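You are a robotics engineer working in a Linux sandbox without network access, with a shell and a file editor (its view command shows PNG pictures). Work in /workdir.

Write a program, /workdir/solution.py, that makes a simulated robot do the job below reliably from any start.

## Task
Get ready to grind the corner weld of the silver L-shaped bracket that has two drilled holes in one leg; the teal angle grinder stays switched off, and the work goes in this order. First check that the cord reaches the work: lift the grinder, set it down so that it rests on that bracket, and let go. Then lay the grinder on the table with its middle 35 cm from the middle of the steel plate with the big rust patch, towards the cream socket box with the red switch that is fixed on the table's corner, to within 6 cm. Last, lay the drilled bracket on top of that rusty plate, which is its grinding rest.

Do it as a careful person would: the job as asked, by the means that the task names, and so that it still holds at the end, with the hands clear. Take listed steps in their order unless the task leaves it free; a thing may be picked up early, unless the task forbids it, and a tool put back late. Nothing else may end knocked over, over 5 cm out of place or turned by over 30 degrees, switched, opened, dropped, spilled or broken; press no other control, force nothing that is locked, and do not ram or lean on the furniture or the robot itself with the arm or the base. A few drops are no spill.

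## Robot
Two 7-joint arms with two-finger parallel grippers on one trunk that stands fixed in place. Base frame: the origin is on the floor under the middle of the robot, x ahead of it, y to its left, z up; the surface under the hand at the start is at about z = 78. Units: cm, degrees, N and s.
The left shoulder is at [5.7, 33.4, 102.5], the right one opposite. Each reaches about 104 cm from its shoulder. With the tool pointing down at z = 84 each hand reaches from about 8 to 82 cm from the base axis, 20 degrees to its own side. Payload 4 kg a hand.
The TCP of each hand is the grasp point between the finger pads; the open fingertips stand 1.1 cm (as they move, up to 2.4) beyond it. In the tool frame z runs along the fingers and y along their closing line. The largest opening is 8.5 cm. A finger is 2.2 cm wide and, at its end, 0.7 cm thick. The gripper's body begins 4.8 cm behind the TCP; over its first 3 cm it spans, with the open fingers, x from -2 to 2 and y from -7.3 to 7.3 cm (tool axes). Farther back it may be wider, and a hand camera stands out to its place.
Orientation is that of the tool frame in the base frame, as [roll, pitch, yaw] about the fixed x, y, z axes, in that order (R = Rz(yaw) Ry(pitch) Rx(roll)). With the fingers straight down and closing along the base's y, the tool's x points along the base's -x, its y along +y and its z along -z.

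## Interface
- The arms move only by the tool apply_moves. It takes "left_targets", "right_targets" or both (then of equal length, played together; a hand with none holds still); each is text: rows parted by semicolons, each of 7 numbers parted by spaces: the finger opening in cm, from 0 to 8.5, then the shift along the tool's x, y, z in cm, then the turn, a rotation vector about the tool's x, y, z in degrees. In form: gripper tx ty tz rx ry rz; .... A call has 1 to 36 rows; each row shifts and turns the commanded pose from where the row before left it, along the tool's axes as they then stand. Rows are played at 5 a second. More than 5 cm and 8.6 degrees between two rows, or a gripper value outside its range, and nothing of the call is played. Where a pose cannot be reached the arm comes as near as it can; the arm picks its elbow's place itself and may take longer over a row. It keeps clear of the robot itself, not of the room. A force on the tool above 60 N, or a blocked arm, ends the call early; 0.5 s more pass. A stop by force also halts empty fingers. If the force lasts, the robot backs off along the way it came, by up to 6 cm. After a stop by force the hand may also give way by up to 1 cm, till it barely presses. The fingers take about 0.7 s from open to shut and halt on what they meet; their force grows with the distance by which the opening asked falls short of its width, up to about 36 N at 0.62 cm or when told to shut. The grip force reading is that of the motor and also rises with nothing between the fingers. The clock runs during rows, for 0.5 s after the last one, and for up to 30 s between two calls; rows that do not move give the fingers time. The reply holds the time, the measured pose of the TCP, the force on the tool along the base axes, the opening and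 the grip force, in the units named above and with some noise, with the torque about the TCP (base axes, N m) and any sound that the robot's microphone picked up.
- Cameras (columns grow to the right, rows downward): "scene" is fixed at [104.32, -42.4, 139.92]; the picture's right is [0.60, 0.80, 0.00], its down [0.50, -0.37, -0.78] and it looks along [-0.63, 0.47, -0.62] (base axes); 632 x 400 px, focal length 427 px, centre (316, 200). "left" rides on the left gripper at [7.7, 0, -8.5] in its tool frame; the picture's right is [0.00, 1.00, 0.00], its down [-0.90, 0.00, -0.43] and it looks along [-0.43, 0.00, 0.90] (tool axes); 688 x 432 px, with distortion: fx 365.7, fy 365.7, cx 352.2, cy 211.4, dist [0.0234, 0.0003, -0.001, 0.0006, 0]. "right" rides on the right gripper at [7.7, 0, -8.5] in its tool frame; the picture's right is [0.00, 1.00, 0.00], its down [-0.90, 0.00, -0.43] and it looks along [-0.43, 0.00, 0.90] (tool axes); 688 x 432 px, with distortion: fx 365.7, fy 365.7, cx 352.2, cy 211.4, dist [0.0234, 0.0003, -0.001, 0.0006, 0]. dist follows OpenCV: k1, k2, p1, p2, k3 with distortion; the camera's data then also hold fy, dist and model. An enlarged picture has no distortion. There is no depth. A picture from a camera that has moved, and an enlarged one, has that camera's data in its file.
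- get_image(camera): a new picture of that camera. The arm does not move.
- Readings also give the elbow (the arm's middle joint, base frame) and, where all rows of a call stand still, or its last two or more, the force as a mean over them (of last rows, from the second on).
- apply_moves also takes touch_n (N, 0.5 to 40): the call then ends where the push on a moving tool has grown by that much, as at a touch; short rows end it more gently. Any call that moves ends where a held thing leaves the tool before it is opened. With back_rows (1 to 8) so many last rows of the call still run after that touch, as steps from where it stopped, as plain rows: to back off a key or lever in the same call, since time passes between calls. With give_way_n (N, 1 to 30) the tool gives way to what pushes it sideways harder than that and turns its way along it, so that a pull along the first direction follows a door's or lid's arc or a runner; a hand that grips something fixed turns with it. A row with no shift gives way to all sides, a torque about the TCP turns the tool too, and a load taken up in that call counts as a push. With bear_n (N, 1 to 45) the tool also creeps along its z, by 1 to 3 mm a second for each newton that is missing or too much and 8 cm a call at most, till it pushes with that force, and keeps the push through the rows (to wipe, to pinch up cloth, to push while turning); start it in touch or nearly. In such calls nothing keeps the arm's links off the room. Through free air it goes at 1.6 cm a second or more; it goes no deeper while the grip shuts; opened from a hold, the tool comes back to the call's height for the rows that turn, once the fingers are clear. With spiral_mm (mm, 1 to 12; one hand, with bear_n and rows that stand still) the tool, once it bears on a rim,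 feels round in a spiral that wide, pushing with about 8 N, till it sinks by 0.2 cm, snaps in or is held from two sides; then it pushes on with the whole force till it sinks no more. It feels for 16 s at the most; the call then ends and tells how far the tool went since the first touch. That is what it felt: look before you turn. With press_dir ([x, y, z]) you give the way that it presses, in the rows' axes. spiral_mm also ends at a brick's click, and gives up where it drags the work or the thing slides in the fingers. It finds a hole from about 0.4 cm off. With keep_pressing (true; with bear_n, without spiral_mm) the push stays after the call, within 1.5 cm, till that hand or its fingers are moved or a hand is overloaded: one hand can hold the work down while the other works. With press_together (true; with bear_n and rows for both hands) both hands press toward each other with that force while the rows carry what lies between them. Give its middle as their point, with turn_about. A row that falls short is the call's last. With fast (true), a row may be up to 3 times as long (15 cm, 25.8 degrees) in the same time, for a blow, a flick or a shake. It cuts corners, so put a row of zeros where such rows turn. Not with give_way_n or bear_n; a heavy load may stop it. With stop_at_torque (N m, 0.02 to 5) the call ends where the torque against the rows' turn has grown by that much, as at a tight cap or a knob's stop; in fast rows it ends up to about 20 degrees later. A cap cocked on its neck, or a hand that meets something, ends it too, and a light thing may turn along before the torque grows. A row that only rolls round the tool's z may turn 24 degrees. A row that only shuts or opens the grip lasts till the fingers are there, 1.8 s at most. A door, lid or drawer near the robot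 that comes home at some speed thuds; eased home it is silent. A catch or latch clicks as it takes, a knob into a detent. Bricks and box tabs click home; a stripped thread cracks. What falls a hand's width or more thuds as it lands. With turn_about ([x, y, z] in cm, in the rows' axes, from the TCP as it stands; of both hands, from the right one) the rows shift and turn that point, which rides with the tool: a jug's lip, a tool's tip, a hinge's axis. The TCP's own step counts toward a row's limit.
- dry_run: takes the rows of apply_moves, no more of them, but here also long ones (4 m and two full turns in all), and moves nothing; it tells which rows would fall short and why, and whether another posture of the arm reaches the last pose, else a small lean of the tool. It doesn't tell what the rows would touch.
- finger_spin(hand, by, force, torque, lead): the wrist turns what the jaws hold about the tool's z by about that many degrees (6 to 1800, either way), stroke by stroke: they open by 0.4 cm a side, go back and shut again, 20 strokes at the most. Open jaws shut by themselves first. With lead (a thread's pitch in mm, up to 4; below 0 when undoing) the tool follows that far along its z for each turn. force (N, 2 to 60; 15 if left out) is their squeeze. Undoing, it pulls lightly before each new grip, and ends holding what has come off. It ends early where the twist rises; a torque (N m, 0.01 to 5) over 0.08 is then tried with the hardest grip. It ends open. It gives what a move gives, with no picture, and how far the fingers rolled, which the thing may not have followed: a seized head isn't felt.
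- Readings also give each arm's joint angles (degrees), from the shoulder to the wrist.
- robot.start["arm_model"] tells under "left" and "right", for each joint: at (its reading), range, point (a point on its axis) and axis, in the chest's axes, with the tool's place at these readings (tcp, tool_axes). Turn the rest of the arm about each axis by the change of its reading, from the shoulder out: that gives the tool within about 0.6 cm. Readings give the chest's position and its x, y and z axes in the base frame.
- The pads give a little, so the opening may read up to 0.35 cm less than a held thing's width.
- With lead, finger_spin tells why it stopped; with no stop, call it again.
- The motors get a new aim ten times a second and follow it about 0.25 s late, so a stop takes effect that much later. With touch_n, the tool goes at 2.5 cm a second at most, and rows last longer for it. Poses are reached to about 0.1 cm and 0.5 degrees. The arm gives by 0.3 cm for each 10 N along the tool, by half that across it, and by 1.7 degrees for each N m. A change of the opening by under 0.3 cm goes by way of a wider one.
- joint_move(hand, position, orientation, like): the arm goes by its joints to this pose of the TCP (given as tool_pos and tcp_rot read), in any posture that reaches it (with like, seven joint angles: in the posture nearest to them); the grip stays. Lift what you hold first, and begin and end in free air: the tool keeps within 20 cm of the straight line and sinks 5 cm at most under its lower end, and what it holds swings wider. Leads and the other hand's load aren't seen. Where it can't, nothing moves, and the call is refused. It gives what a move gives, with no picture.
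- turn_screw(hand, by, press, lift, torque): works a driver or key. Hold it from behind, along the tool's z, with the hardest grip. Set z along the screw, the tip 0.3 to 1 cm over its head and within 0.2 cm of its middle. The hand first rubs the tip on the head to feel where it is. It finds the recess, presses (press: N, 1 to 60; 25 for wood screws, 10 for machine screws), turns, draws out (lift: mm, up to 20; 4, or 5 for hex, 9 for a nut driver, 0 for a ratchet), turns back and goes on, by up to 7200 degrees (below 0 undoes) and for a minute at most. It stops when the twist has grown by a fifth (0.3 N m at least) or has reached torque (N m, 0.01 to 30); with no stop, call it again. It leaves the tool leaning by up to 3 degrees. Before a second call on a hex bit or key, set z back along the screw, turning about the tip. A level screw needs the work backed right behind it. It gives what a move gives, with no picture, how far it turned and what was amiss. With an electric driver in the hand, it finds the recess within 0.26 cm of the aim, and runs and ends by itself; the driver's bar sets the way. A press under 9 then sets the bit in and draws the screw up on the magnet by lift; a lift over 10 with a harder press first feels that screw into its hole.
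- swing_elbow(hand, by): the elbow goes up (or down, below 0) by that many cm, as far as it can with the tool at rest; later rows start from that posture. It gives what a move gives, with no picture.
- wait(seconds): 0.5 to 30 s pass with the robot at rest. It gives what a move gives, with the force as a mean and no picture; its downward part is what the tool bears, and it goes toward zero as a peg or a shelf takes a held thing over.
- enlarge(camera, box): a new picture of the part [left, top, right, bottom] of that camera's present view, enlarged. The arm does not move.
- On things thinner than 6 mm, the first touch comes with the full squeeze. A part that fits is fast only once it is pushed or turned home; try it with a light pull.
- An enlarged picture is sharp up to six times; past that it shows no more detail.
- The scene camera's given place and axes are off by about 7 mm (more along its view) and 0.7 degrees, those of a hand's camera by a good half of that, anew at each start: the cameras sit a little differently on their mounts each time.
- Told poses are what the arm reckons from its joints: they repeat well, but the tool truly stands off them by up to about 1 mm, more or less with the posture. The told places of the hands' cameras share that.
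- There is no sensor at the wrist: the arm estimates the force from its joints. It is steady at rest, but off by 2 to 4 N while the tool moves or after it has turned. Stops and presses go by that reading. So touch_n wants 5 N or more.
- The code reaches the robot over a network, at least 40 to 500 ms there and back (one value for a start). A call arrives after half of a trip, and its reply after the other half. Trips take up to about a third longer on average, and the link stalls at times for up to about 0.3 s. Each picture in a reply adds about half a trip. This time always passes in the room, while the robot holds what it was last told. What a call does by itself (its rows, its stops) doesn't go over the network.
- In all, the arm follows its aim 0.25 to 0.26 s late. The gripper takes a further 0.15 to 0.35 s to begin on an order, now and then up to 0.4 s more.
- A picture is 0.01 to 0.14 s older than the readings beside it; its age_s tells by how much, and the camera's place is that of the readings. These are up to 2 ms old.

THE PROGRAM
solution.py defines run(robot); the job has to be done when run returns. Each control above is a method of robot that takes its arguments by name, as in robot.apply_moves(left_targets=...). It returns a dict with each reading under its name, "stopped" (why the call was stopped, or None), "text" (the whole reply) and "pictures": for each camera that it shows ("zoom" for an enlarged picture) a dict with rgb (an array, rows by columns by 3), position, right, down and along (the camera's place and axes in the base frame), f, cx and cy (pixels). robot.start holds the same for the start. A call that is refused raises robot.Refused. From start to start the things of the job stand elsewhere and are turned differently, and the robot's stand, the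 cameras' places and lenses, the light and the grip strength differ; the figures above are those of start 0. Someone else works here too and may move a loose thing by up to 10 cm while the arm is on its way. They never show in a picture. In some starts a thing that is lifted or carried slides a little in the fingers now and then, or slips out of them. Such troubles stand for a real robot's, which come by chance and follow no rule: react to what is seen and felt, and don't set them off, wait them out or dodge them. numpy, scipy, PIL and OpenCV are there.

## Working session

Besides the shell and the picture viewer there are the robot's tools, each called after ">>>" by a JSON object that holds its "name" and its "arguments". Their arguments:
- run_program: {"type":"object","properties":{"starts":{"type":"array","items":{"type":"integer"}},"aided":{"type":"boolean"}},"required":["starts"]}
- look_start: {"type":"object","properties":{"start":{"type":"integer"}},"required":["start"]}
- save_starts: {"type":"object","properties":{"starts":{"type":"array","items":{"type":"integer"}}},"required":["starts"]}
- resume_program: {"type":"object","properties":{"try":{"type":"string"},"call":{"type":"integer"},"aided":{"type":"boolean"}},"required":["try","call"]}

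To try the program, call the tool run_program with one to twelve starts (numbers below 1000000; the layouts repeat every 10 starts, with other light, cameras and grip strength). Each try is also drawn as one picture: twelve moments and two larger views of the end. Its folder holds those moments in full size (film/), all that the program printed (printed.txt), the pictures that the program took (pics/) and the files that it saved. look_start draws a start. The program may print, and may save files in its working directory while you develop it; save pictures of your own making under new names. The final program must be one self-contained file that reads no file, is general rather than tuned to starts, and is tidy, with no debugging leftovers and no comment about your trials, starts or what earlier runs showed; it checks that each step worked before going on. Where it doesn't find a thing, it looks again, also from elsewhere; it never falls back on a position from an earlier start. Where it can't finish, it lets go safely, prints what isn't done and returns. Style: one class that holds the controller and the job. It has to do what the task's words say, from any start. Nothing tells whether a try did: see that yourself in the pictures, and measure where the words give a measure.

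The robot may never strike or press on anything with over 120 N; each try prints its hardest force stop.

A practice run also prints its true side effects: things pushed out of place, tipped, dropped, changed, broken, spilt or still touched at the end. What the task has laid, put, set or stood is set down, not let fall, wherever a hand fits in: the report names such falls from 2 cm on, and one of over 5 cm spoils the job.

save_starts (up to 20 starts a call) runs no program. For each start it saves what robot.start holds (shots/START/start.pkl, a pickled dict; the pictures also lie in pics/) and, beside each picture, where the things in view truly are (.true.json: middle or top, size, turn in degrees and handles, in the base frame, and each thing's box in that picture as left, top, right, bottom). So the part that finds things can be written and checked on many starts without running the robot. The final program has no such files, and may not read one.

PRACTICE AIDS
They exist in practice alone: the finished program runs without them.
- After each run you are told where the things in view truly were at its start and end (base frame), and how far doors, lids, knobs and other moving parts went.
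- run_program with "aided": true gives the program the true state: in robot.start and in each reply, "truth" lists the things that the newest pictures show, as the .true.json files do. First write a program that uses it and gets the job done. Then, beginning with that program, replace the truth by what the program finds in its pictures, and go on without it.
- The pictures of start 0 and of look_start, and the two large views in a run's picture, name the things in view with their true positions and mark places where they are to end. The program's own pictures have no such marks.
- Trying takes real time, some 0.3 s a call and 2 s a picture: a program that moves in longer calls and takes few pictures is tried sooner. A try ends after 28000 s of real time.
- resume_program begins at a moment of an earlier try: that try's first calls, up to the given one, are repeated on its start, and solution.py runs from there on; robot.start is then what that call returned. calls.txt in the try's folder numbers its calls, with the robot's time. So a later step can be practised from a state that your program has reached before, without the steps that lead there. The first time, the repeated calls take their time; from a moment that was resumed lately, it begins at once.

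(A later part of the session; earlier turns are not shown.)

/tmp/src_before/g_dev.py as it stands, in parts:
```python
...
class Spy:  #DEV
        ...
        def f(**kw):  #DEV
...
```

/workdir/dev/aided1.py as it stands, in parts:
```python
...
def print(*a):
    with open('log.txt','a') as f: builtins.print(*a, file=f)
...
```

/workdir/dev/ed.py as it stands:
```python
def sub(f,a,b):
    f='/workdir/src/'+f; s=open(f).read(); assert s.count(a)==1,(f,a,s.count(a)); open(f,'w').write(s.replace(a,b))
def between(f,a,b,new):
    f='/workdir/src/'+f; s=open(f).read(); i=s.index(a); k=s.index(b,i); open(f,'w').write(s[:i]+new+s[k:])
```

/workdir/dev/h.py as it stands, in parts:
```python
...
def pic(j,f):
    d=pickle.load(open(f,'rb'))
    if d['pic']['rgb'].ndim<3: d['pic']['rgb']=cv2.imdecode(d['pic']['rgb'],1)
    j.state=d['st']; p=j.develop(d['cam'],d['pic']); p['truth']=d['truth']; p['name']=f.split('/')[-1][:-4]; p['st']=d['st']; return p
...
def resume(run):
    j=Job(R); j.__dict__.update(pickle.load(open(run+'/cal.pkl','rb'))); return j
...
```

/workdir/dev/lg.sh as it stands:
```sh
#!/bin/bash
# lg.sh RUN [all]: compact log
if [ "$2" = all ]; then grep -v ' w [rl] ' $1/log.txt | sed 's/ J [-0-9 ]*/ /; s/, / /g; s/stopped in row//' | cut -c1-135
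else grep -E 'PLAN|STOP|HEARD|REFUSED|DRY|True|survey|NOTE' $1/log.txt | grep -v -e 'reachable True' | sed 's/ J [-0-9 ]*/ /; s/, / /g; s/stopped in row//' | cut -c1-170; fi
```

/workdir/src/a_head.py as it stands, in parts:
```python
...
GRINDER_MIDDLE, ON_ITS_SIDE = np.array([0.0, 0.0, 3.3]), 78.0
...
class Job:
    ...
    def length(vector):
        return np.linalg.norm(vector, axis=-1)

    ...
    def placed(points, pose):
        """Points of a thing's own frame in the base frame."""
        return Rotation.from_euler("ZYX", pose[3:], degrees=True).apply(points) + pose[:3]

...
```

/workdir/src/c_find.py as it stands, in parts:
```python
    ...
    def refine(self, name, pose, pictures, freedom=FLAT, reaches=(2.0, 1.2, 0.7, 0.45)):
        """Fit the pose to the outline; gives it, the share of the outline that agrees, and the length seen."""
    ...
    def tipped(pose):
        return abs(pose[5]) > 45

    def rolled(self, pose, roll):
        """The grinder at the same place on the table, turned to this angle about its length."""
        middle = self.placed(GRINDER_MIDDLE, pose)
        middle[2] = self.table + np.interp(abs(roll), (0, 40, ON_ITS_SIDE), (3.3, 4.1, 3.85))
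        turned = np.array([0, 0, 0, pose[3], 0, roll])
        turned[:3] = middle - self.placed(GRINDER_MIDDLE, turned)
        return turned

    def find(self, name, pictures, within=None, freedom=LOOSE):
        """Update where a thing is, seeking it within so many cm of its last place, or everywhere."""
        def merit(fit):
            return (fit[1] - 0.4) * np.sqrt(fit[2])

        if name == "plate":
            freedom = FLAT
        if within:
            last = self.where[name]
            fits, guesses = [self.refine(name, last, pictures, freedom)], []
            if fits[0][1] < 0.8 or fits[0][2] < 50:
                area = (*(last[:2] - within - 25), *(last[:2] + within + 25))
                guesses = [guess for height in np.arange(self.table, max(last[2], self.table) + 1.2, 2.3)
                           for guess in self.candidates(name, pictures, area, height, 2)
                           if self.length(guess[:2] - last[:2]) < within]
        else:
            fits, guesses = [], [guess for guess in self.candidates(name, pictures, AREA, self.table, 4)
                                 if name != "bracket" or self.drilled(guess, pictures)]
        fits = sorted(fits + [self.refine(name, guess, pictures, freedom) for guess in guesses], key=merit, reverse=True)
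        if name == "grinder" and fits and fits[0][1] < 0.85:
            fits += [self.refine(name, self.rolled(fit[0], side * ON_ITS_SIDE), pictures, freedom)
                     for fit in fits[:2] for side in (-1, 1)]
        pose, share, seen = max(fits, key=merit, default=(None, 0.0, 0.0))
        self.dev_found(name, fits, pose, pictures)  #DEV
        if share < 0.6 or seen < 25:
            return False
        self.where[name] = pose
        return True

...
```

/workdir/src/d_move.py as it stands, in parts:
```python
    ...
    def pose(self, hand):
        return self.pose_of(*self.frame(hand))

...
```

```bash
cd /workdir; dev/lg.sh runs/029_start503 all | sed -n 150,260p; ls runs/029_start503 | head -30; ls runs/029_start503/film
```

```text
#164 355.6 a r 40.44 17.52 90.87 -13.4 -30.3 F 0 1 0 w 8.53 0 
#165 356.7 a r 40.44 17.52 90.86 -13.4 -30.3 F 0 0 0 w 8.53 0 
#166 357.9 a r 40.25 17.61 91.08 -12.9 -30.3 F 0 -2 -1 w 8.53 0 
#167 358.9 a r 40.39 17.54 90.9 -13.5 -30.3 F 0 0 0 w 8.53 0 
#168 359.9 a r 40.52 17.47 90.75 -13.5 -30.3 F -1 0 -1 w 8.53 0 
#169 361.3 a r 40.21 17.81 91.36 -13.4 -30.4 F 1 0 -1 w 8.53 0 
#170 362.4 a r 40.43 17.43 90.94 -13.4 -30.4 F 0 0 1 w 8.53 0 
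#171 363.5 a r 40.4 17.54 90.86 -13.3 -30.0 F 1 -1 2 w 8.53 0 
#172 364.7 a r 40.24 17.66 91.1 -13.4 -30.4 F 0 0 -2 w 8.53 0 
#173 365.7 a r 40.37 17.5 90.87 -13.3 -30.4 F 0 1 -2 w 8.53 0 
#174 366.8 a r 40.32 17.67 91.19 -13.4 -30.4 F -2 0 -4 w 8.53 0 
#175 368.8 a r 35.94 19.55 102.02 -28.7 -33.5 F -1 -2 -4 w 8.53 0 
  find grinder [43.25 10.45 83.41 -27.91 -1.37 -79.49] 0.84/135 0.84/133 0.72/159
  stays bracket 0.9 145.2
  stays plate 0.87 114.6
#179 372.7 j r 38.06 18.97 102.14 -28.9 -33.9 F -2 -2 -3 w 8.53 0 
  find grinder [43.23 10.41 83.41 -27.9 -1.43 -79.96] 0.83/133 0.84/133 0.72/157
  stays bracket 0.88 144.0
  stays plate 0.87 120.0
#183 376.1 a r 38.42 20.71 98.33 -19.8 -32.6 F 1 0 0 w 8.53 0 
  find grinder [43.15 10.5 83.41 -28.18 -1.43 -79.96] 0.76/48
#185 377.9 a r 38.5 20.55 97.98 -19.5 -32.4 F 1 -1 -1 w 8.53 0 
#186 382.1 a r 39.89 18.19 92.39 -14.4 -30.6 F -4 0 0 w 8.53 0 
#187 383.5 a r 40.25 17.89 91.65 -13.8 -30.6 F 1 0 1 w 8.53 0 
#188 385.0 a r 40.25 17.9 91.67 -13.8 -30.6 F 1 0 0 w 8.53 0 
#189 386.1 a r 40.24 17.91 91.67 -13.8 -30.6 F 1 0 0 w 8.53 0 
#190 387.1 a r 40.15 17.99 91.72 -13.8 -30.6 F 0 0 -1 w 8.53 0 
#191 388.1 a r 40.23 17.84 91.62 -13.8 -30.6 F 0 1 0 w 8.53 0 
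#192 389.1 a r 40.32 17.95 91.73 -13.8 -30.6 F 0 1 -1 w 8.53 0 
#193 390.3 a r 40.04 18.01 91.94 -13.8 -30.6 F 2 -1 0 w 8.53 0 
#194 391.3 a r 40.29 17.97 91.79 -13.8 -30.6 F 0 0 0 w 8.53 0 
#195 392.4 a r 40.33 17.83 91.59 -13.8 -30.6 F 0 0 1 w 8.53 0 
#196 393.9 a r 39.88 18.17 92.18 -13.3 -30.6 F 1 0 1 w 8.53 0 
#197 395.3 a r 40.28 17.93 91.74 -13.8 -30.6 F 1 -1 1 w 8.53 0 
#198 396.2 a r 40.12 18.12 92.2 -14.1 -30.8 F 2 -2 0 w 8.53 0 
#199 398.3 a r 35.48 19.67 101.97 -28.5 -33.7 F 2 -3 -6 w 8.53 0 
  find grinder [43.25 10.42 83.42 -27.75 -1.4 -79.44] 0.84/135 0.85/135 0.72/158
  stays bracket 0.9 145.8
  stays plate 0.82 113.4
#203 402.2 j r 38.0 19.03 102.02 -28.6 -33.5 F 1 -2 -6 w 8.53 0 
  find grinder [43.22 10.43 83.44 -27.72 -1.45 -79.78] 0.84/134 0.84/134 0.72/158
  stays bracket 0.89 142.8
  stays plate 0.87 117.0
#207 406.0 a r 38.4 20.79 98.27 -19.4 -32.8 F 1 -1 -2 w 8.53 0 
  find grinder [43.12 10.47 83.44 -27.97 -1.45 -79.78] 0.75/48
#209 407.6 a r 38.46 20.64 98.33 -19.5 -32.8 F 2 0 -4 w 8.53 0 
#210 411.7 a r 39.86 18.22 92.62 -14.5 -30.9 F -3 -1 4 w 8.53 0 
#211 413.3 a r 40.26 17.86 91.53 -13.2 -30.4 F 2 0 1 w 8.53 0 
#212 414.8 a r 40.27 17.85 91.52 -13.2 -30.5 F 2 0 1 w 8.53 0 
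#213 415.9 a r 40.28 17.85 91.52 -13.2 -30.5 F 2 0 1 w 8.53 0 
#214 416.9 a r 40.27 17.85 91.52 -13.2 -30.5 F 0 0 0 w 8.53 0 
#215 417.9 a r 40.28 17.85 91.52 -13.2 -30.5 F 0 0 0 w 8.53 0 
#216 418.9 a r 40.28 17.85 91.52 -13.2 -30.5 F 0 0 0 w 8.53 0 
#217 420.3 a r 39.92 18.09 91.99 -13.6 -30.7 F 0 -1 -2 w 8.53 0 
#218 421.4 a r 40.24 17.85 91.55 -13.2 -30.4 F 0 0 0 w 8.53 0 
#219 422.4 a r 40.26 17.76 91.54 -13.2 -30.5 F 0 -1 -1 w 8.53 0 
#220 423.6 a r 40.11 17.84 91.76 -13.2 -30.5 F 2 -1 -1 w 8.53 0 
#221 424.7 a r 40.26 17.91 91.54 -13.2 -30.5 F 2 0 0 w 8.53 0 
#222 425.7 a r 40.13 17.98 91.79 -13.2 -30.5 F 1 -2 -2 w 8.53 0 
#223 427.7 a r 35.56 19.77 102.05 -28.1 -33.9 F 1 0 -3 w 8.53 0 
  find grinder [43.23 10.38 83.37 -27.61 -1.36 -79.36] 0.85/135 0.86/133 0.72/158
  stays bracket 0.9 144.6
  stays plate 0.87 112.8
#227 431.6 j r 38.06 19.08 102.1 -28.6 -33.6 F -3 0 -2 w 8.53 0 
  find grinder [43.22 10.42 83.61 -27.51 -1.86 -81.29] 0.83/135 0.83/135 0.72/158
  stays bracket 0.91 143.4
  stays plate 0.86 118.8
#231 435.1 a r 38.33 20.76 98.48 -19.4 -32.7 F 1 2 0 w 8.53 0 
  find grinder [43.13 10.42 83.61 -27.68 -1.86 -81.29] 0.79/48
#233 436.8 a r 38.37 20.76 98.39 -19.5 -32.7 F 1 2 -2 w 8.53 0 
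#234 440.2 a r 39.56 18.8 94.08 -15.2 -31.7 F 1 0 0 w 8.53 0 
#235 441.7 a r 39.89 18.38 93.03 -14.2 -31.3 F -1 0 3 w 8.53 0 
#236 443.2 a r 39.87 18.38 93.04 -14.2 -31.3 F -1 0 2 w 8.53 0 
#237 444.4 a r 39.87 18.38 93.04 -14.2 -31.3 F -1 0 2 w 8.53 0 
#238 445.4 a r 39.87 18.38 93.04 -14.2 -31.3 F 0 0 0 w 8.53 0 
#239 446.3 a r 39.87 18.38 93.04 -14.2 -31.3 F 0 0 0 w 8.53 0 
#240 447.3 a r 39.87 18.38 93.04 -14.2 -31.3 F 0 0 0 w 8.53 0 
#241 448.7 a r 39.59 18.58 93.49 -14.2 -31.3 F 0 -1 -1 w 8.53 0 
#242 449.9 a r 39.81 18.32 93.07 -14.2 -31.3 F -1 -1 -1 w 8.53 0 
#243 451.0 a r 39.93 18.34 92.95 -14.2 -31.3 F -2 -1 0 w 8.53 0 
#244 452.2 a r 39.72 18.46 93.29 -14.2 -31.3 F 0 -1 -2 w 8.53 0 
#245 453.2 a r 39.86 18.33 92.97 -13.9 -31.6 F 1 -1 0 w 8.53 0 
#246 454.1 a r 39.83 18.43 93.14 -13.9 -31.6 F 1 -2 0 w 8.53 0 
#247 456.2 a r 35.0 19.87 102.15 -28.7 -33.8 F 1 -2 -2 w 8.53 0 
  find grinder [43.21 10.4 83.42 -27.36 -1.44 -79.58] 0.84/136 0.86/133 0.73/158
  stays bracket 0.9 144.6
  stays plate 0.79 112.2
#251 468.9 j r 41.43 15.91 102.04 151.6 1.7 F 1 -3 -5 w 8.53 0 
  find grinder [43.25 10.44 83.57 -27.13 -2.01 -79.73] 0.87/135
  stays bracket 0.92 127.8
  stays plate 0.74 117.6
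#255 472.1 a r 42.48 17.47 99.5 152.1 1.8 F 1 -2 -3 w 8.53 0 
  find grinder [43.25 10.39 83.57 -27.53 -2.01 -79.73] 0.81/51
#257 473.6 a r 42.43 17.5 99.43 152.2 2.1 F 2 -2 -2 w 8.53 0 
#258 475.4 a r 42.29 17.04 97.77 152.3 2.0 F 1 -1 1 w 8.53 0 
#259 476.8 a r 42.27 17.04 97.37 152.3 2.3 F -2 -1 -2 w 8.53 0 
#260 478.2 a r 42.29 17.02 97.3 152.3 2.3 F -2 -1 -2 w 8.53 0 
#261 479.2 a r 42.29 17.02 97.3 152.3 2.3 F -2 -1 -2 w 8.53 0 
#262 480.5 a r 42.28 17.04 97.9 152.3 2.0 F 0 1 -1 w 8.53 0 
#263 481.7 a r 42.32 16.97 97.25 152.2 2.5 F 0 2 -1 w 8.53 0 
#264 482.7 a r 42.23 17.11 97.45 152.2 2.4 F 0 1 -2 w 8.53 0 
#265 484.1 a r 42.24 17.01 97.96 152.2 2.4 F 0 0 -1 w 8.53 0 
#266 485.3 a r 42.22 17.06 97.26 152.2 2.4 F 0 -2 1 w 8.53 0 
#267 486.2 a r 42.26 17.05 97.34 152.2 2.4 F 0 -2 1 w 8.53 0 
#268 487.7 a r 42.26 17.03 98.08 152.7 2.1 F 0 1 -2 w 8.53 0 
#269 488.9 a r 42.22 17.02 97.26 152.2 2.4 F -1 2 2 w 8.53 0 
#270 489.8 a r 42.21 17.0 97.45 152.2 2.4 F 0 1 0 w 8.53 0 
#271 491.7 a r 39.13 13.47 107.99 151.6 2.3 F 2 4 -2 w 8.53 0 
  find grinder [43.31 10.48 83.35 -27.04 -1.28 -75.62] 0.85/138 0.85/138 0.78/154
  stays bracket 0.92 129.6
  stays plate 0.83 118.2
cal.pkl
calls.txt
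film
film.png
log.txt
p002_r.pkl
p004_r.pkl
p006_r.pkl
p008_r.pkl
p010_r.pkl
p013_l.pkl
p015_l.pkl
p017_l.pkl
p019_l.pkl
p021_l.pkl
p023_r.pkl
p024_l.pkl
p025_s.pkl
p027_r.pkl
p028_l.pkl
p029_s.pkl
p031_r.pkl
p035_l.pkl
p036_s.pkl
p041_l.pkl
p042_s.pkl
p044_l.pkl
p045_s.pkl
p058_r.pkl
p059_l.pkl
00_0s.png
01_112s.png
02_156s.png
03_235s.png
04_324s.png
05_429s.png
06_470s.png
07_549s.png
08_600s.png
09_678s.png
10_727s.png
11_753s.png
```

```bash
cd /workdir; cat dev/crop.py; cat dev/h.py; cat dev/exp.sh; cat src/d_move.py
```

```text
import sys; sys.path.insert(0,'/workdir/dev')
from h import *
# crop.py RUN x y z radius names...
run=sys.argv[1]; c=np.array(list(map(float,sys.argv[2:5]))); r=float(sys.argv[5]); j=resume(run); ims=[]
for n in sys.argv[6:]:
    p=pic(j,glob.glob('%s/p%03d_*.pkl'%(run,int(n)))[0]); px=j.project(p,c); w=2*r*p['lens'][0,0]/np.linalg.norm(c-p['position'])
    im=cv2.getRectSubPix(p['rgb'][...,::-1].copy(),(int(w),int(w*.7)),tuple(map(float,px))); im=cv2.resize(im,(480,336),interpolation=cv2.INTER_CUBIC)
    im=np.clip(255*(im/255.)**.7,0,255).astype(np.uint8)
    cv2.putText(im,p['name'],(4,16),0,.55,(0,255,255),1); ims.append(im)
mont(ims,3 if len(ims)!=4 else 2)
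import glob,pickle,numpy as np,cv2,time,sys,os
np.set_printoptions(precision=2,suppress=True,linewidth=170)
def load():
    ns={'__name__':'sol'}
    exec(compile(''.join(open(f).read() for f in sorted(glob.glob('/workdir/src/*.py'))),'sol','exec'),ns); return ns
ns=load(); Job=ns['Job']
class R: start={}
def pic(j,f):
    d=pickle.load(open(f,'rb'))
    if d['pic']['rgb'].ndim<3: d['pic']['rgb']=cv2.imdecode(d['pic']['rgb'],1)
    j.state=d['st']; p=j.develop(d['cam'],d['pic']); p['truth']=d['truth']; p['name']=f.split('/')[-1][:-4]; p['st']=d['st']; return p
def setup(run,cache=True):
    j=Job(R); c='/tmp/cal_%s.pkl'%run.strip('/').split('/')[-1]
    fs=[f for f in sorted(glob.glob(run+'/s*survey.pkl'))]
    if cache and os.path.exists(c):
        j.mount,j.table=pickle.load(open(c,'rb')); ps=[pic(j,f) for f in fs]
    else:
        ps=[pic(j,f) for f in fs]; j.calibrate(ps); pickle.dump((j.mount,j.table),open(c,'wb'))
    if hasattr(j,'balance'): j.balance(ps)
    return j,ps
def mont(ims,cols,out='/tmp/a.png'):
    ims=list(ims)
    while len(ims)%cols: ims.append(ims[0]*0)
    cv2.imwrite(out,np.vstack([np.hstack(ims[i:i+cols]) for i in range(0,len(ims),cols)]))
def truth(p,name):
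    o=p['truth'].get({'grinder':'angle grinder','bracket':'drilled steel bracket','plate':'rusty base plate'}[name])
    if o is None: return None
    x,y,z=o['centre']; a=o['yaw']
    if name=='grinder': return np.array([x,y,z-3.3,a,0,0.])
    if name=='plate': return np.array([x,y,z-.4,a,0,0.])
    c=np.array([x,y])-9.7*Job.unit(a)-12.6*Job.unit(a-90); return np.array([*c,z-1.3,a-90,0,0.])
def resume(run):
    j=Job(R); j.__dict__.update(pickle.load(open(run+'/cal.pkl','rb'))); return j
Job.dev=lambda self,*a: print(*[np.round(v,2).tolist() if isinstance(v,(np.ndarray,float)) else v for v in a])
#!/bin/bash
# exp.sh FILE RUN : solution.py = dev build + calibration of RUN + experiment
cd /workdir; cat src/*.py > solution.py
python3 - "$2" >> solution.py <<'P'
import sys,base64,zlib
print("import pickle,base64,zlib\nCAL=pickle.loads(zlib.decompress(base64.b64decode(%r)))"%base64.b64encode(zlib.compress(open(sys.argv[1]+'/cal.pkl','rb').read())))
print('''
def tell(j,tag,hand):
    r=j.robot.get_image(camera=OTHER[hand]); T=j.robot.truth; g=T['angle grinder']; d=T['coarse grinding disc']; b=T['drilled steel bracket']
    u=Job.unit(g['yaw']); v=Job.unit(g['yaw']+90); F=np.array(j.state[hand+'_contact_force']); M=np.array(j.state[hand+'_ft_torque']); e=np.array(g['centre'][:2])+7.6*u-j.pose(hand)[:2]
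    j.dev('T',tag,j.robot.n,g['centre'],g['yaw'],g.get('tilt'),'disc',np.array([(np.subtract(d['centre'],g['centre']))[:2]@v,d['centre'][2]]),'off',np.array([e@u,e@v]),'F',np.array([F[:2]@u,F[:2]@v,F[2]]).round(),'M',np.array([M[:2]@u,M[:2]@v,M[2]]),'b',b['yaw'])
''')
P
cat $1 >> solution.py; python3 -c "import ast;ast.parse(open('solution.py').read())"
    # ---- moving the arms

    @staticmethod
    def axes(pose):
        return Rotation.from_euler("ZXY", [pose[3], pose[5], -pose[4]], degrees=True).as_matrix() * [1, -1, -1]

    @staticmethod
    def pose_of(place, axes):
        yaw, roll, pitch = Rotation.from_matrix(axes * [1, -1, -1]).as_euler("ZXY", degrees=True)
        return np.array([*place, yaw, -pitch, roll])

    def pose(self, hand):
        return self.pose_of(*self.frame(hand))

    def sided(self, hand, pose):
        return self.raised(pose * [1, MIRROR[hand], 1, MIRROR[hand], 1, 1], self.table)

    @staticmethod
    def raised(pose, by, lean=0.0):
        return np.add(pose, [0, 0, by, 0, lean, 0])

    def backed(self, pose, by):
        return pose - by * np.array([*self.axes(pose)[:, 2], 0, 0, 0])

    def tool_at(self, pose, hold):
        """The tool's pose where it has this hold on a thing at this pose."""
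        turn = Rotation.from_euler("ZYX", pose[3:], degrees=True).as_matrix()
        return self.pose_of(pose[:3] + turn @ hold[:3], turn @ self.axes(hold))

    def hold_on(self, pose, hand):
        """The tool's pose in the frame of a thing at this pose."""
        turn, (place, axes) = Rotation.from_euler("ZYX", pose[3:], degrees=True).as_matrix(), self.frame(hand)
        return self.pose_of(turn.T @ (place - pose[:3]), turn.T @ axes)

    def wrist(self, hand, poses):
        """The wrist from the shoulder: its level offset and its height."""
        lean = np.radians(poses[..., 4])
        out = poses[..., :2] - HAND * np.sin(lean)[..., None] * self.unit(poses[..., 3]) - SHOULDER[hand][:2]
        return out, poses[..., 2] + HAND * np.cos(lean) - SHOULDER[hand][2]

    def strain(self, hand, poses, load=0.0):
        """How near tool poses are to the arm's limits of reach, joint range, shoulder torque and room; 1 is the limit."""
        out, up = self.wrist(hand, poses)
        radius, twist, lean = self.length(out), self.wrap(poses[..., 3] - self.bearing(out)), np.radians(poses[..., 4])
        span = np.hypot(radius, up)
        opposite = np.clip((span ** 2 + FOREARM ** 2 - UPPER_ARM ** 2) / (2 * span * FOREARM), -1, 1)
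        slope = np.arctan2(up, radius) - np.arccos(opposite)
        straightness = np.cos(slope) * np.sin(lean) * np.cos(np.radians(twist)) - np.sin(slope) * np.cos(lean)
        bend = np.degrees(np.arccos(straightness))
        tip = poses[..., :2] - SHOULDER[hand][:2]
        torque = (19.4 * (radius - FOREARM * np.cos(slope)) + 18.6 * radius + 10.7 * self.length(tip)
                  + load * self.length(tip - 4.8 * self.unit(poses[..., 3]))) / 100
        idle = self.sided(OTHER[hand], LOOKOUT)[:2] - SHOULDER[hand][:2]
        room = np.minimum(self.length(tip - idle), self.length(out - idle))
        reach = [(span - 66) / 5.5, (32 - span) / 7]
        joints = [(bend - 100) / 14, 0.6 * (25 - bend) / 25, (abs(twist) - 145) / 22]
        clearance = [(26 - room) / 8, (18 - out[..., 0]) / 8]
        return np.max([*reach, *joints, (torque - 30.5) / 3.2, *clearance], 0, initial=0.0)

    def above(self, hand, pose):
        """A pose in free air over this one, drawn in as far as the reach needs."""
        high = np.array([*pose[:2], max(pose[2], self.table + FREE_HEIGHT), *pose[3:5], 0])
        out, up = self.wrist(hand, high)
        high[:2] -= out * max(0.0, 1 - np.sqrt(max(68 ** 2 - up ** 2, 0)) / self.length(out))
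        return high

    def rows(self, hand, path, step, turn):
        place, axes = self.frame(hand)
        rows = []
        for pose in path:
            shift = pose[:3] - place
            spin = Rotation.from_matrix(axes.T @ self.axes(pose)).as_rotvec(degrees=True)
            count = int(max(self.length(shift) / step, self.length(spin) / turn)) + 1
            for _ in range(count):
                rows.append([self.opening[hand], *(axes.T @ shift / count), *(spin / count)])
                axes = axes @ Rotation.from_rotvec(spin / count, degrees=True).as_matrix()
            place = pose[:3]
        return rows

    @staticmethod
    def targets(hand, rows):
        return {hand + "_targets": "; ".join(" ".join("%.4f" % value for value in row) for row in rows)}

    def reachable(self, hand, path):
        path = path[:-1:len(path) // 28 + 1] + path[-1:]
        return "short" not in self.robot.dry_run(**self.targets(hand, self.rows(hand, path, 100, 90)))["text"]

    def play(self, hand, rows, **options):
        for first in range(0, len(rows), 36):
            self.state = self.robot.apply_moves(**self.targets(hand, rows[first:first + 36]), **options)
            if self.state["stopped"]:
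                return False
        return True

    def move(self, hand, path, step=2.5, turn=6.0, **options):
        """Go through the poses on straight lines; tells whether the tool got there unhindered."""
        done = self.play(hand, self.rows(hand, path, step, turn), **options)
        return done and self.length(self.pose(hand)[:3] - path[-1][:3]) < 1.5

    def fingers(self, hand, opening):
        self.opening[hand] = opening
        self.play(hand, [[opening, 0, 0, 0, 0, 0, 0]] * 3)

    def travel(self, hand, pose):
        """Take the empty hand through free air to a pose, elbow up."""
        if self.pose(hand)[2] < self.table + FREE_HEIGHT - 2:
            self.move(hand, [self.above(hand, self.pose(hand))])
        azimuth = self.bearing(self.wrist(hand, pose)[0])
        like = [MIRROR[hand] * float(azimuth), 40, 0, 75, 0, 70, MIRROR[hand] * float(self.wrap(pose[3] - azimuth))]
        for stations in ([pose], [self.sided(hand, VIEWS[-1]), pose]):
            try:
                for station in stations:
                    orientation = Rotation.from_matrix(self.axes(station)).as_euler("xyz", degrees=True)
                    self.state = self.robot.joint_move(hand=hand, position=station[:3].tolist(),
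                                                       orientation=orientation.tolist(), like=like)
            except self.robot.Refused:
                continue
            if self.length(self.pose(hand)[:3] - pose[:3]) < 2:
                return True
        return False

    def parked(self, hand):
        return self.length(self.pose(hand)[:3] - self.sided(hand, LOOKOUT)[:3]) < 2

    def park(self, hand):
        if not self.parked(hand):
            self.travel(hand, self.sided(hand, LOOKOUT))
```

```bash
cd /workdir; python3 dev/crop.py runs/029_start503 46 13 85 22 133 134 138 139 151 152 153 156 158
```

```text
(no output)
```

View /tmp/a.png

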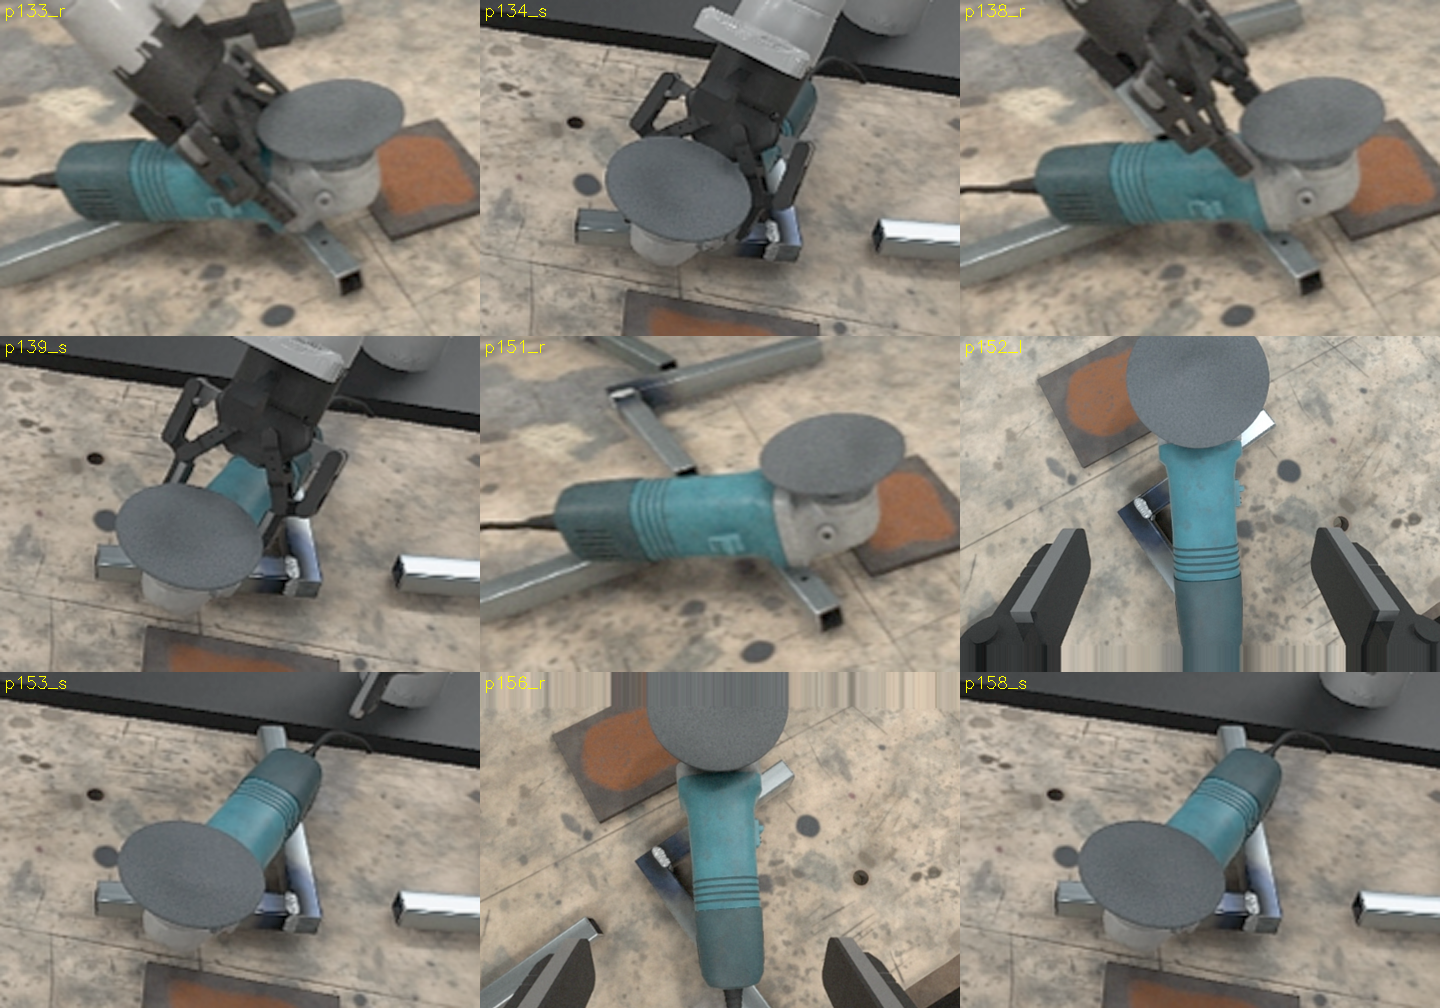

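```bash
cd /workdir; PYTHONPATH=dev python3 - <<'P'
from ed import *
sub('c_find.py','''        """The grinder at the same place on the table, turned to this angle about its length."""
        middle = self.placed(GRINDER_MIDDLE, pose)
        middle[2] = self.table + np.interp(abs(roll), (0, 40, ON_ITS_SIDE), (3.3, 4.1, 3.85))
''','''        """The grinder at the same place, rolled to this angle about its length."""
        before, after = np.interp(np.abs([pose[5], roll]), (0, 40, ON_ITS_SIDE), (3.3, 4.1, 3.85))
        middle = self.placed(GRINDER_MIDDLE, pose) + [0, 0, after - before]
''')
sub('c_find.py','''        if name == "grinder" and fits and fits[0][1] < 0.85:
            fits += [self.refine(name, self.rolled(fit[0], side * ON_ITS_SIDE), pictures, freedom)
                     for fit in fits[:2] for side in (-1, 1)]
''','''        if name == "grinder" and fits and (fits[0][1] < 0.85 or self.tipped(fits[0][0])):
            fits += [self.refine(name, self.rolled(fit[0], side * ON_ITS_SIDE), pictures, freedom)
                     for fit in fits[:2] for side in (-1, 1)]
            fits.append(self.refine(name, self.rolled(max(fits, key=merit)[0], 0.0), pictures, freedom))
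''')
P
for r in runs/02[5-8]* runs/018_start201; do echo $r $(grep -c . $r/log.txt 2>/dev/null) $(grep -E "find grinder \[.* -?(7|8|9|10)[0-9]\.[0-9]+\] " $r/log.txt 2>/dev/null| wc -l); done; cat src/g_dev.py
```

```text
runs/025_start17 237 0
runs/025_start201 193 0
runs/025_start208 188 0
runs/025_start300 134 0
runs/025_start302 262 0
runs/025_start304 200 0
runs/025_start309 178 0
runs/025_start8 194 0
runs/026_start302 24 0
runs/027_start201 68 4
runs/028_start400 200 0
runs/028_start404 246 3
runs/028_start405 223 0
runs/028_start406 302 0
runs/018_start201 241 0
    def dev(self, *a):  #DEV
        with open('log.txt', 'a') as f: print(*[np.round(v, 2).tolist() if isinstance(v, (np.ndarray, float)) else v for v in a], file=f)  #DEV
    def dev_found(self, name, fits, pose, pictures):  #DEV
        T = getattr(self.robot, 'true_pose', lambda n: None)(name)  #DEV
        e = None if T is None or pose is None else np.r_[(pose - T)[:3], (pose[3] - T[3] + 90) % 180 - 90]  #DEV
        self.dev('  find', name, pose, ' '.join('%.2f/%d' % f[1:] for f in fits), *([] if e is None else ['err', e]))  #DEV
    def dev_survey(self):  #DEV
        import pickle; pickle.dump({k: getattr(self, k) for k in 'mount table white where box clutter extent'.split()}, open('cal.pkl', 'wb'))  #DEV
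        self.dev('survey', self.table, self.box, self.spot(), np.median(abs(self.residual[0])), self.residual[1])  #DEV
    def dev_plan(self, name, total, way, modes):  #DEV
        self.dev('PLAN', name, float(total), *['|' if m == len(modes) else '%s%d%s>%s' % (modes[m][0][0], GRIPS[name].index(modes[m][1]), 'sA'[modes[m][2]], np.round(list(g)[-1][1]).astype(int).tolist()) for m, g in groupby(way, key=lambda s: s[0])])  #DEV
class Spy:  #DEV
    def __init__(self, robot):  #DEV
        self.r, self.start, self.Refused, self.truth, self.st, self.n = robot, robot.start, robot.Refused, {}, robot.start, 0  #DEV
    def true_pose(self, name):  #DEV
        o = self.truth.get({'grinder': 'angle grinder', 'bracket': 'drilled steel bracket', 'plate': 'rusty base plate'}[name])  #DEV
        if o is None: return None  #DEV
        (x, y, z), a = o['centre'], o['yaw']  #DEV
        if name == 'bracket': return np.array([*(np.array([x, y]) - 9.65 * Job.unit(a) - 12.55 * Job.unit(a - 90)), z - 1.3, a - 90, 0, 0.])  #DEV
        return np.array([x, y, z - (3.3 if name == 'grinder' else .4), a, 0, 0.])  #DEV
    def __getattr__(self, call):  #DEV
        def f(**kw):  #DEV
            import pickle  #DEV
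            self.n += 1  #DEV
            try: r = getattr(self.r, call)(**kw)  #DEV
            except self.Refused as e: Job.dev(None, 'REFUSED', call, str(e)[:200]); raise  #DEV
            self.truth.update({o['name']: o for o in r.get('truth') or []})  #DEV
            if call == 'get_image':  #DEV
                c = kw['camera']; p = dict(r['pictures'][c]); p['rgb'] = cv2.imencode('.jpg', p['rgb'], [1, 97, cv2.IMWRITE_JPEG_SAMPLING_FACTOR, cv2.IMWRITE_JPEG_SAMPLING_FACTOR_444])[1]  #DEV
                pickle.dump(dict(pic=p, cam=c, truth=dict(self.truth), st={k: v for k, v in self.st.items() if k not in ('pictures', 'truth')}), open('p%03d_%s.pkl' % (self.n, c[0]), 'wb'))  #DEV
            elif call == 'enlarge': pass  #DEV
            elif call == 'dry_run':  #DEV
                if 'short' in r['text']: Job.dev(None, 'DRY', r['text'][:300])  #DEV
            else:  #DEV
                self.st = r; h = self.h = kw.get('hand') or ('left' if 'left_targets' in kw else 'right' if 'right_targets' in kw else self.h)  #DEV
                Job.dev(None, '#%d' % self.n, r['time'], call[0], h[0], *r[h + '_tool_pos'], *r[h + '_tcp_rot'][:0:-1], 'F', *np.round(r[h + '_contact_force']).astype(int), 'w', r[h + '_gripper_width'], round(r[h + '_grasp_force']), 'J', *np.round(r[h + '_joint angles']).astype(int), 'STOP ' + r['stopped'][:40] if r['stopped'] else '', 'HEARD %s' % r['heard'] if r.get('heard') else '')  #DEV
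            return r  #DEV
        return f  #DEV


def run(robot):
    robot = Spy(robot)  #DEV
    Job(robot).run()
```

```bash
cd /workdir; grep -n -B2 -E "find grinder \[.* -?(7|8|9|10)[0-9]\.[0-9]+\] " runs/027_start201/log.txt runs/028_start404/log.txt | cut -c1-200; ls runs/027_start201 runs/028_start404 | tr '\n' ' '; echo; ls runs/018_start201 | tr '\n' ' '; nproc
```

```text
runs/027_start201/log.txt:1:  find grinder [36.72, 11.47, 81.09, 125.76, -4.59, -78.61] 0.64/204 0.63/204 0.48/199 0.40/198 0.07/219 0.72/211 0.56/190 0.73/210 0.56/190 err [2.62, 1.97, 2.49, -1.24]
--
runs/027_start201/log.txt-4-#4 220.6 j l 39.94 46.98 113.84 -62.2 -64.8 F 2 0 -1 w 8.53 0 J -85 26 -34 94 -43 95 121  
runs/027_start201/log.txt-5-#5 225.2 j r 35.03 -2.17 101.93 122.5 -37.6 F 2 3 0 w 8.53 0 J -1 23 -30 99 -29 67 108  
runs/027_start201/log.txt:6:  find grinder [36.65, 11.43, 81.27, 124.46, -3.99, -77.84] 0.80/202 0.73/199 0.72/198 0.51/214 0.41/222 0.80/202 0.53/198 0.81/202 0.53/197 err [2.55, 1.93, 2.67, -2.54]
--
runs/027_start201/log.txt-8-  stays plate 0.96 145.2
runs/027_start201/log.txt-9-#9 232.8 a r 34.83 -2.02 90.54 144.2 -30.0 F -1 4 2 w 8.53 0 J -29 45 -67 133 -52 2 164  
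runs/027_start201/log.txt:10:  find grinder [36.57, 11.39, 81.27, 124.55, -3.99, -77.84] 0.79/49 err [2.47, 1.89, 2.67, -2.45]
--
runs/027_start201/log.txt-12-#12 239.8 a r 35.23 6.72 82.49 143.9 -30.1 F 0 0 1 w 8.53 0 J -10 65 -64 129 -34 -22 149  
runs/027_start201/log.txt-13-  stays grinder 0.67 90.6
runs/027_start201/log.txt:14:  find grinder [36.5, 11.95, 81.39, 124.01, -5.14, -75.12] 0.63/95 0.59/90 0.58/86 0.37/91 0.34/73 0.61/94 0.48/76 0.62/93 0.47/78 err [2.4, 2.45, 2.79, -2.99]
--
runs/028_start404/log.txt-33-#41 112.6 a r 69.22 -28.65 85.28 50.5 -25.8 F 1 -1 0 w 8.52 0 J -13 86 -4 2 -37 116 62  
runs/028_start404/log.txt-34-#42 115.2 a r 71.02 -33.44 102.0 68.8 -30.8 F 1 -1 -2 w 8.52 0 J -15 45 -2 51 -30 80 87  
runs/028_start404/log.txt:35:  find grinder [66.55, -21.31, 81.11, 52.26, -3.94, 76.61] 0.58/171 0.43/163 0.21/174 0.72/96 0.89/95 0.48/102 0.72/88 err [-2.65, 2.09, 2.51, 3.26]
--
runs/028_start404/log.txt-38-NOTE tipped [66.55, -21.31, 81.11, 52.26, -3.94, 76.61]
runs/028_start404/log.txt-39-#46 121.3 j r 67.49 -34.72 101.96 54.6 -36.8 F 2 -1 -2 w 8.52 0 J -31 36 -23 74 -24 59 79  
runs/028_start404/log.txt:40:  find grinder [66.55, -21.29, 81.1, 52.11, -4.13, 76.4] 0.89/121 err [-2.65, 2.11, 2.5, 3.11]
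--
runs/028_start404/log.txt-42-  stays plate 0.99 129.0
runs/028_start404/log.txt-43-#50 124.7 a r 67.39 -34.72 90.61 33.4 -30.7 F 1 -1 -1 w 8.52 0 J -29 62 -21 51 -26 84 67  
runs/028_start404/log.txt:44:  find grinder [66.52, -21.39, 81.1, 52.43, -4.13, 76.4] 0.90/43 err [-2.68, 2.01, 2.5, 3.43]
runs/027_start201: calls.txt film film.png log.txt p001_r.pkl p002_l.pkl p003_s.pkl p006_r.pkl p007_l.pkl p008_s.pkl p010_r.pkl p013_l.pkl p014_s.pkl p026_r.pkl p027_l.pkl p028_s.pkl p031_r.pkl p032_l.pkl p033_s.pkl p035_l.pkl p039_r.pkl p040_s.pkl p044_r.pkl p045_s.pkl p047_r.pkl p048_s.pkl p061_r.pkl p062_l.pkl p063_s.pkl p064_r.pkl pics printed.txt solution.py  runs/028_start404: cal.pkl calls.txt film film.png log.txt p002_r.pkl p004_r.pkl p006_r.pkl p008_r.pkl p010_r.pkl p014_l.pkl p016_l.pkl p018_l.pkl p020_l.pkl p022_l.pkl p024_r.pkl p025_l.pkl p026_s.pkl p028_r.pkl p029_l.pkl p030_s.pkl p032_r.pkl p043_r.pkl p044_l.pkl p045_s.pkl p047_r.pkl p048_l.pkl p049_s.pkl p051_r.pkl p054_l.pkl p055_s.pkl p066_r.pkl p067_l.pkl p068_s.pkl p070_r.pkl p071_l.pkl p072_s.pkl p074_r.pkl p078_l.pkl p079_s.pkl p084_l.pkl p085_s.pkl p087_l.pkl p088_s.pkl p101_r.pkl p102_l.pkl p103_s.pkl p106_r.pkl p107_l.pkl p108_s.pkl p110_l.pkl p114_r.pkl p115_s.pkl p119_r.pkl p120_s.pkl p122_r.pkl p123_s.pkl p141_r.pkl p142_l.pkl p143_s.pkl p146_r.pkl p147_l.pkl p148_s.pkl p150_l.pkl p154_r.pkl p155_s.pkl p159_r.pkl p160_s.pkl p162_r.pkl p163_s.pkl p172_r.pkl p173_l.pkl p174_s.pkl p177_r.pkl p178_l.pkl p179_s.pkl p181_r.pkl p185_l.pkl p186_s.pkl p190_l.pkl p191_s.pkl p193_l.pkl p194_s.pkl p206_r.pkl p207_l.pkl p208_s.pkl p210_r.pkl p211_l.pkl p212_s.pkl p214_r.pkl p218_l.pkl p219_s.pkl p223_r.pkl p224_l.pkl p225_s.pkl p227_r.pkl p228_l.pkl p229_s.pkl p238_r.pkl p239_l.pkl p240_s.pkl p242_r.pkl p243_l.pkl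 p244_s.pkl pics printed.txt solution.py 
cal.pkl calls.txt film film.png log.txt p002_r.pkl p004_r.pkl p006_r.pkl p008_r.pkl p010_r.pkl p014_l.pkl p016_l.pkl p018_l.pkl p020_l.pkl p022_l.pkl p024_r.pkl p025_l.pkl p026_s.pkl p028_r.pkl p029_l.pkl p030_s.pkl p032_r.pkl p036_l.pkl p037_s.pkl p044_r.pkl p045_l.pkl p046_s.pkl p049_r.pkl p050_l.pkl p051_s.pkl p053_l.pkl p057_r.pkl p058_s.pkl p063_r.pkl p064_s.pkl p066_r.pkl p067_s.pkl p069_r.pkl p070_s.pkl p081_r.pkl p082_l.pkl p083_s.pkl p086_r.pkl p087_l.pkl p088_s.pkl p090_r.pkl p097_r.pkl p098_l.pkl p099_s.pkl p101_r.pkl p102_l.pkl p103_s.pkl p105_r.pkl p112_r.pkl p113_l.pkl p114_s.pkl p116_r.pkl p117_l.pkl p118_s.pkl p120_r.pkl p127_r.pkl p128_l.pkl p129_s.pkl p132_r.pkl p133_l.pkl p134_s.pkl p136_l.pkl p140_r.pkl p141_s.pkl p148_r.pkl p149_l.pkl p150_s.pkl p152_r.pkl p153_l.pkl p154_s.pkl p156_l.pkl p158_r.pkl p159_l.pkl p160_s.pkl p162_r.pkl p163_l.pkl p164_s.pkl p166_l.pkl p168_r.pkl p169_l.pkl p170_s.pkl p172_r.pkl p173_l.pkl p174_s.pkl p176_l.pkl p178_r.pkl p179_l.pkl p180_s.pkl p182_r.pkl p183_l.pkl p184_s.pkl p186_l.pkl p188_r.pkl p189_l.pkl p190_s.pkl p192_r.pkl p193_l.pkl p194_s.pkl p196_l.pkl p198_r.pkl p199_l.pkl p200_s.pkl p202_r.pkl p203_l.pkl p204_s.pkl p206_l.pkl p208_r.pkl p209_l.pkl p210_s.pkl p212_r.pkl p213_l.pkl p214_s.pkl p216_l.pkl p218_r.pkl p219_l.pkl p220_s.pkl p222_r.pkl p223_l.pkl p224_s.pkl p226_l.pkl p228_r.pkl p229_l.pkl p230_s.pkl pics printed.txt solution.py 2
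```

```bash
cd /workdir; cat > dev/ttip.py <<'P'
import sys; sys.path.insert(0,'/workdir/dev')
from h import *
Job.dev_found=lambda s,n,fits,pose,p: print('     ',np.round(pose,1) if pose is not None else None,' '.join('%s%.2f/%d'%('T' if s.tipped(f[0]) else '',*f[1:]) for f in fits))
cases=[('029_start503','029_start503',[138,139],[[43.75,14.39,84.92,-29.1,.39,-.3]],'up'),
('029_start503','029_start503',[151,152,153],[[43.11,10.88,82.87,330.19,-2.37,-75.85],[43.75,14.39,84.92,-29.1,.39,-.3]],'up'),
('029_start503','029_start503',[156,157,158],[[43.11,10.88,82.87,330.19,-2.37,-75.85]],'up'),
('027_start201','018_start201',[1,2,3],[[34,9,78.3,127,0,0],[36.65,11.43,81.27,124.46,-3.99,-77.84],[38,12,82,120,0,0]],'tip'),
('027_start201','018_start201',[6,7,8],[[34,9,78.3,127,0,0],[36.65,11.43,81.27,124.46,-3.99,-77.84]],'tip'),
('027_start201','018_start201',[13,14],[[36.65,11.43,81.27,124.46,-3.99,-77.84]],'tip'),
('028_start404','028_start404',[43,44,45],[[69,-24,78.3,52,0,0],[66.55,-21.31,81.11,52.26,-3.94,76.61],[66,-20,84,52,0,0]],'tip'),
('028_start404','028_start404',[47,48,49],[[69,-24,78.3,52,0,0],[66.55,-21.31,81.11,52.26,-3.94,76.61]],'tip'),
('028_start404','028_start404',[54,55],[[66.55,-21.31,81.11,52.26,-3.94,76.61]],'tip')]
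for run,cal,ns_,lasts,what in cases:
    j=resume('runs/'+cal); ps=[pic(j,glob.glob('runs/%s/p%03d_*.pkl'%(run,n))[0]) for n in ns_]
    for last in lasts:
        j.where['grinder']=np.array(last,float); t=time.time(); print(run,ns_,what); ok=j.find('grinder',ps,18); print('   ->',ok,'tip' if j.tipped(j.where['grinder']) else 'up',round(time.time()-t,1))
P
python3 dev/ttip.py
```

```text
029_start503 [138, 139] up
      [ 44.8  13.6  80.5 332.2  -1.    1.2] 0.63/83 0.46/88 0.40/101 0.27/69 0.28/82 0.28/84 0.22/88 0.22/91 0.15/88 T0.89/36 T0.72/45 T0.68/43 T0.53/52 0.86/77
   -> True up 6.0
029_start503 [151, 152, 153] up
      [ 44.7  13.3  80.7 334.   -0.2   0.6] T0.85/124 T0.84/124 T0.75/151 0.95/209
   -> True up 0.7
029_start503 [151, 152, 153] up
      [ 44.7  13.3  80.7 -26.   -0.1   0.5] 0.95/211
   -> True up 0.2
029_start503 [156, 157, 158] up
      [ 44.8  13.4  80.7 334.1  -0.2   1.1] T0.85/134 T0.85/133 T0.74/158 0.93/206
   -> True up 0.7
027_start201 [1, 2, 3] tip
      [ 31.2   7.7  81.4 129.2  -3.   83. ] 0.63/205 0.61/202 0.41/196 T0.87/126 T0.92/106 T0.87/129 T0.92/108 0.62/201
   -> True tip 2.8
027_start201 [1, 2, 3] tip
      [ 31.2   7.8  81.4 129.2  -3.1  82.6] T0.87/129 T0.86/128 T0.91/109 0.62/201
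   -> True tip 0.7
027_start201 [1, 2, 3] tip
      [ 31.2   7.7  81.4 129.3  -3.   82.9] 0.64/204 0.64/204 0.63/205 0.48/200 0.41/196 0.33/190 0.20/187 T0.88/126 T0.93/105 T0.88/125 T0.92/108 0.62/201
   -> True tip 5.4
027_start201 [6, 7, 8] tip
      [ 36.6  11.4  81.1 124.4  -2.6 -75.6] 0.73/199 0.72/198 0.41/222 T0.92/142 T0.79/132 T0.92/142 T0.80/132 0.72/198
   -> True tip 2.9
027_start201 [6, 7, 8] tip
      [ 36.6  11.4  81.  124.4  -2.5 -75.5] T0.92/142 T0.93/142 T0.79/131 0.72/198
   -> True tip 0.8
027_start201 [13, 14] tip
      [ 36.6  11.8  81.5 125.   -1.4 -79.1] T0.80/48 0.59/88 0.56/89 0.45/66 0.39/93 T0.84/46 T0.82/34 T0.82/47 T0.84/34 0.59/85
   -> True tip 3.5
028_start404 [43, 44, 45] tip
      [ 66.6 -21.3  81.1  52.2  -4.   77. ] 0.60/170 0.59/171 0.44/163 T0.70/96 T0.89/95 T0.70/96 T0.89/95 0.58/171
   -> True tip 2.8
028_start404 [43, 44, 45] tip
      [ 66.6 -21.3  81.1  52.1  -4.2  76.1] T0.89/94 T0.71/96 T0.89/95 0.59/171
   -> True tip 0.7
028_start404 [43, 44, 45] tip
      [ 66.6 -21.3  81.1  52.2  -4.   77. ] 0.59/171 0.59/171 0.47/172 0.44/163 0.36/169 0.35/179 0.29/187 0.26/165 0.18/161 T0.70/96 T0.89/95 T0.71/96 T0.89/95 0.59/172
   -> True tip 7.2
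028_start404 [47, 48, 49] tip
      [ 66.5 -21.3  81.2  52.2  -3.9  77.3] 0.64/199 0.64/199 0.50/205 T0.80/127 T0.89/123 T0.79/127 T0.89/123 0.64/198
   -> True tip 3.1
028_start404 [47, 48, 49] tip
      [ 66.6 -21.3  81.1  52.1  -4.2  76.4] T0.90/121 T0.79/127 T0.89/123 0.65/198
   -> True tip 1.0
028_start404 [54, 55] tip
      [ 66.7 -21.2  81.2  53.2  -4.3  76.8] T0.84/40 0.51/104 0.26/109 0.26/117 0.17/112 T0.75/46 T0.81/41 T0.80/44 T0.83/41 0.49/102
   -> True tip 3.3
```

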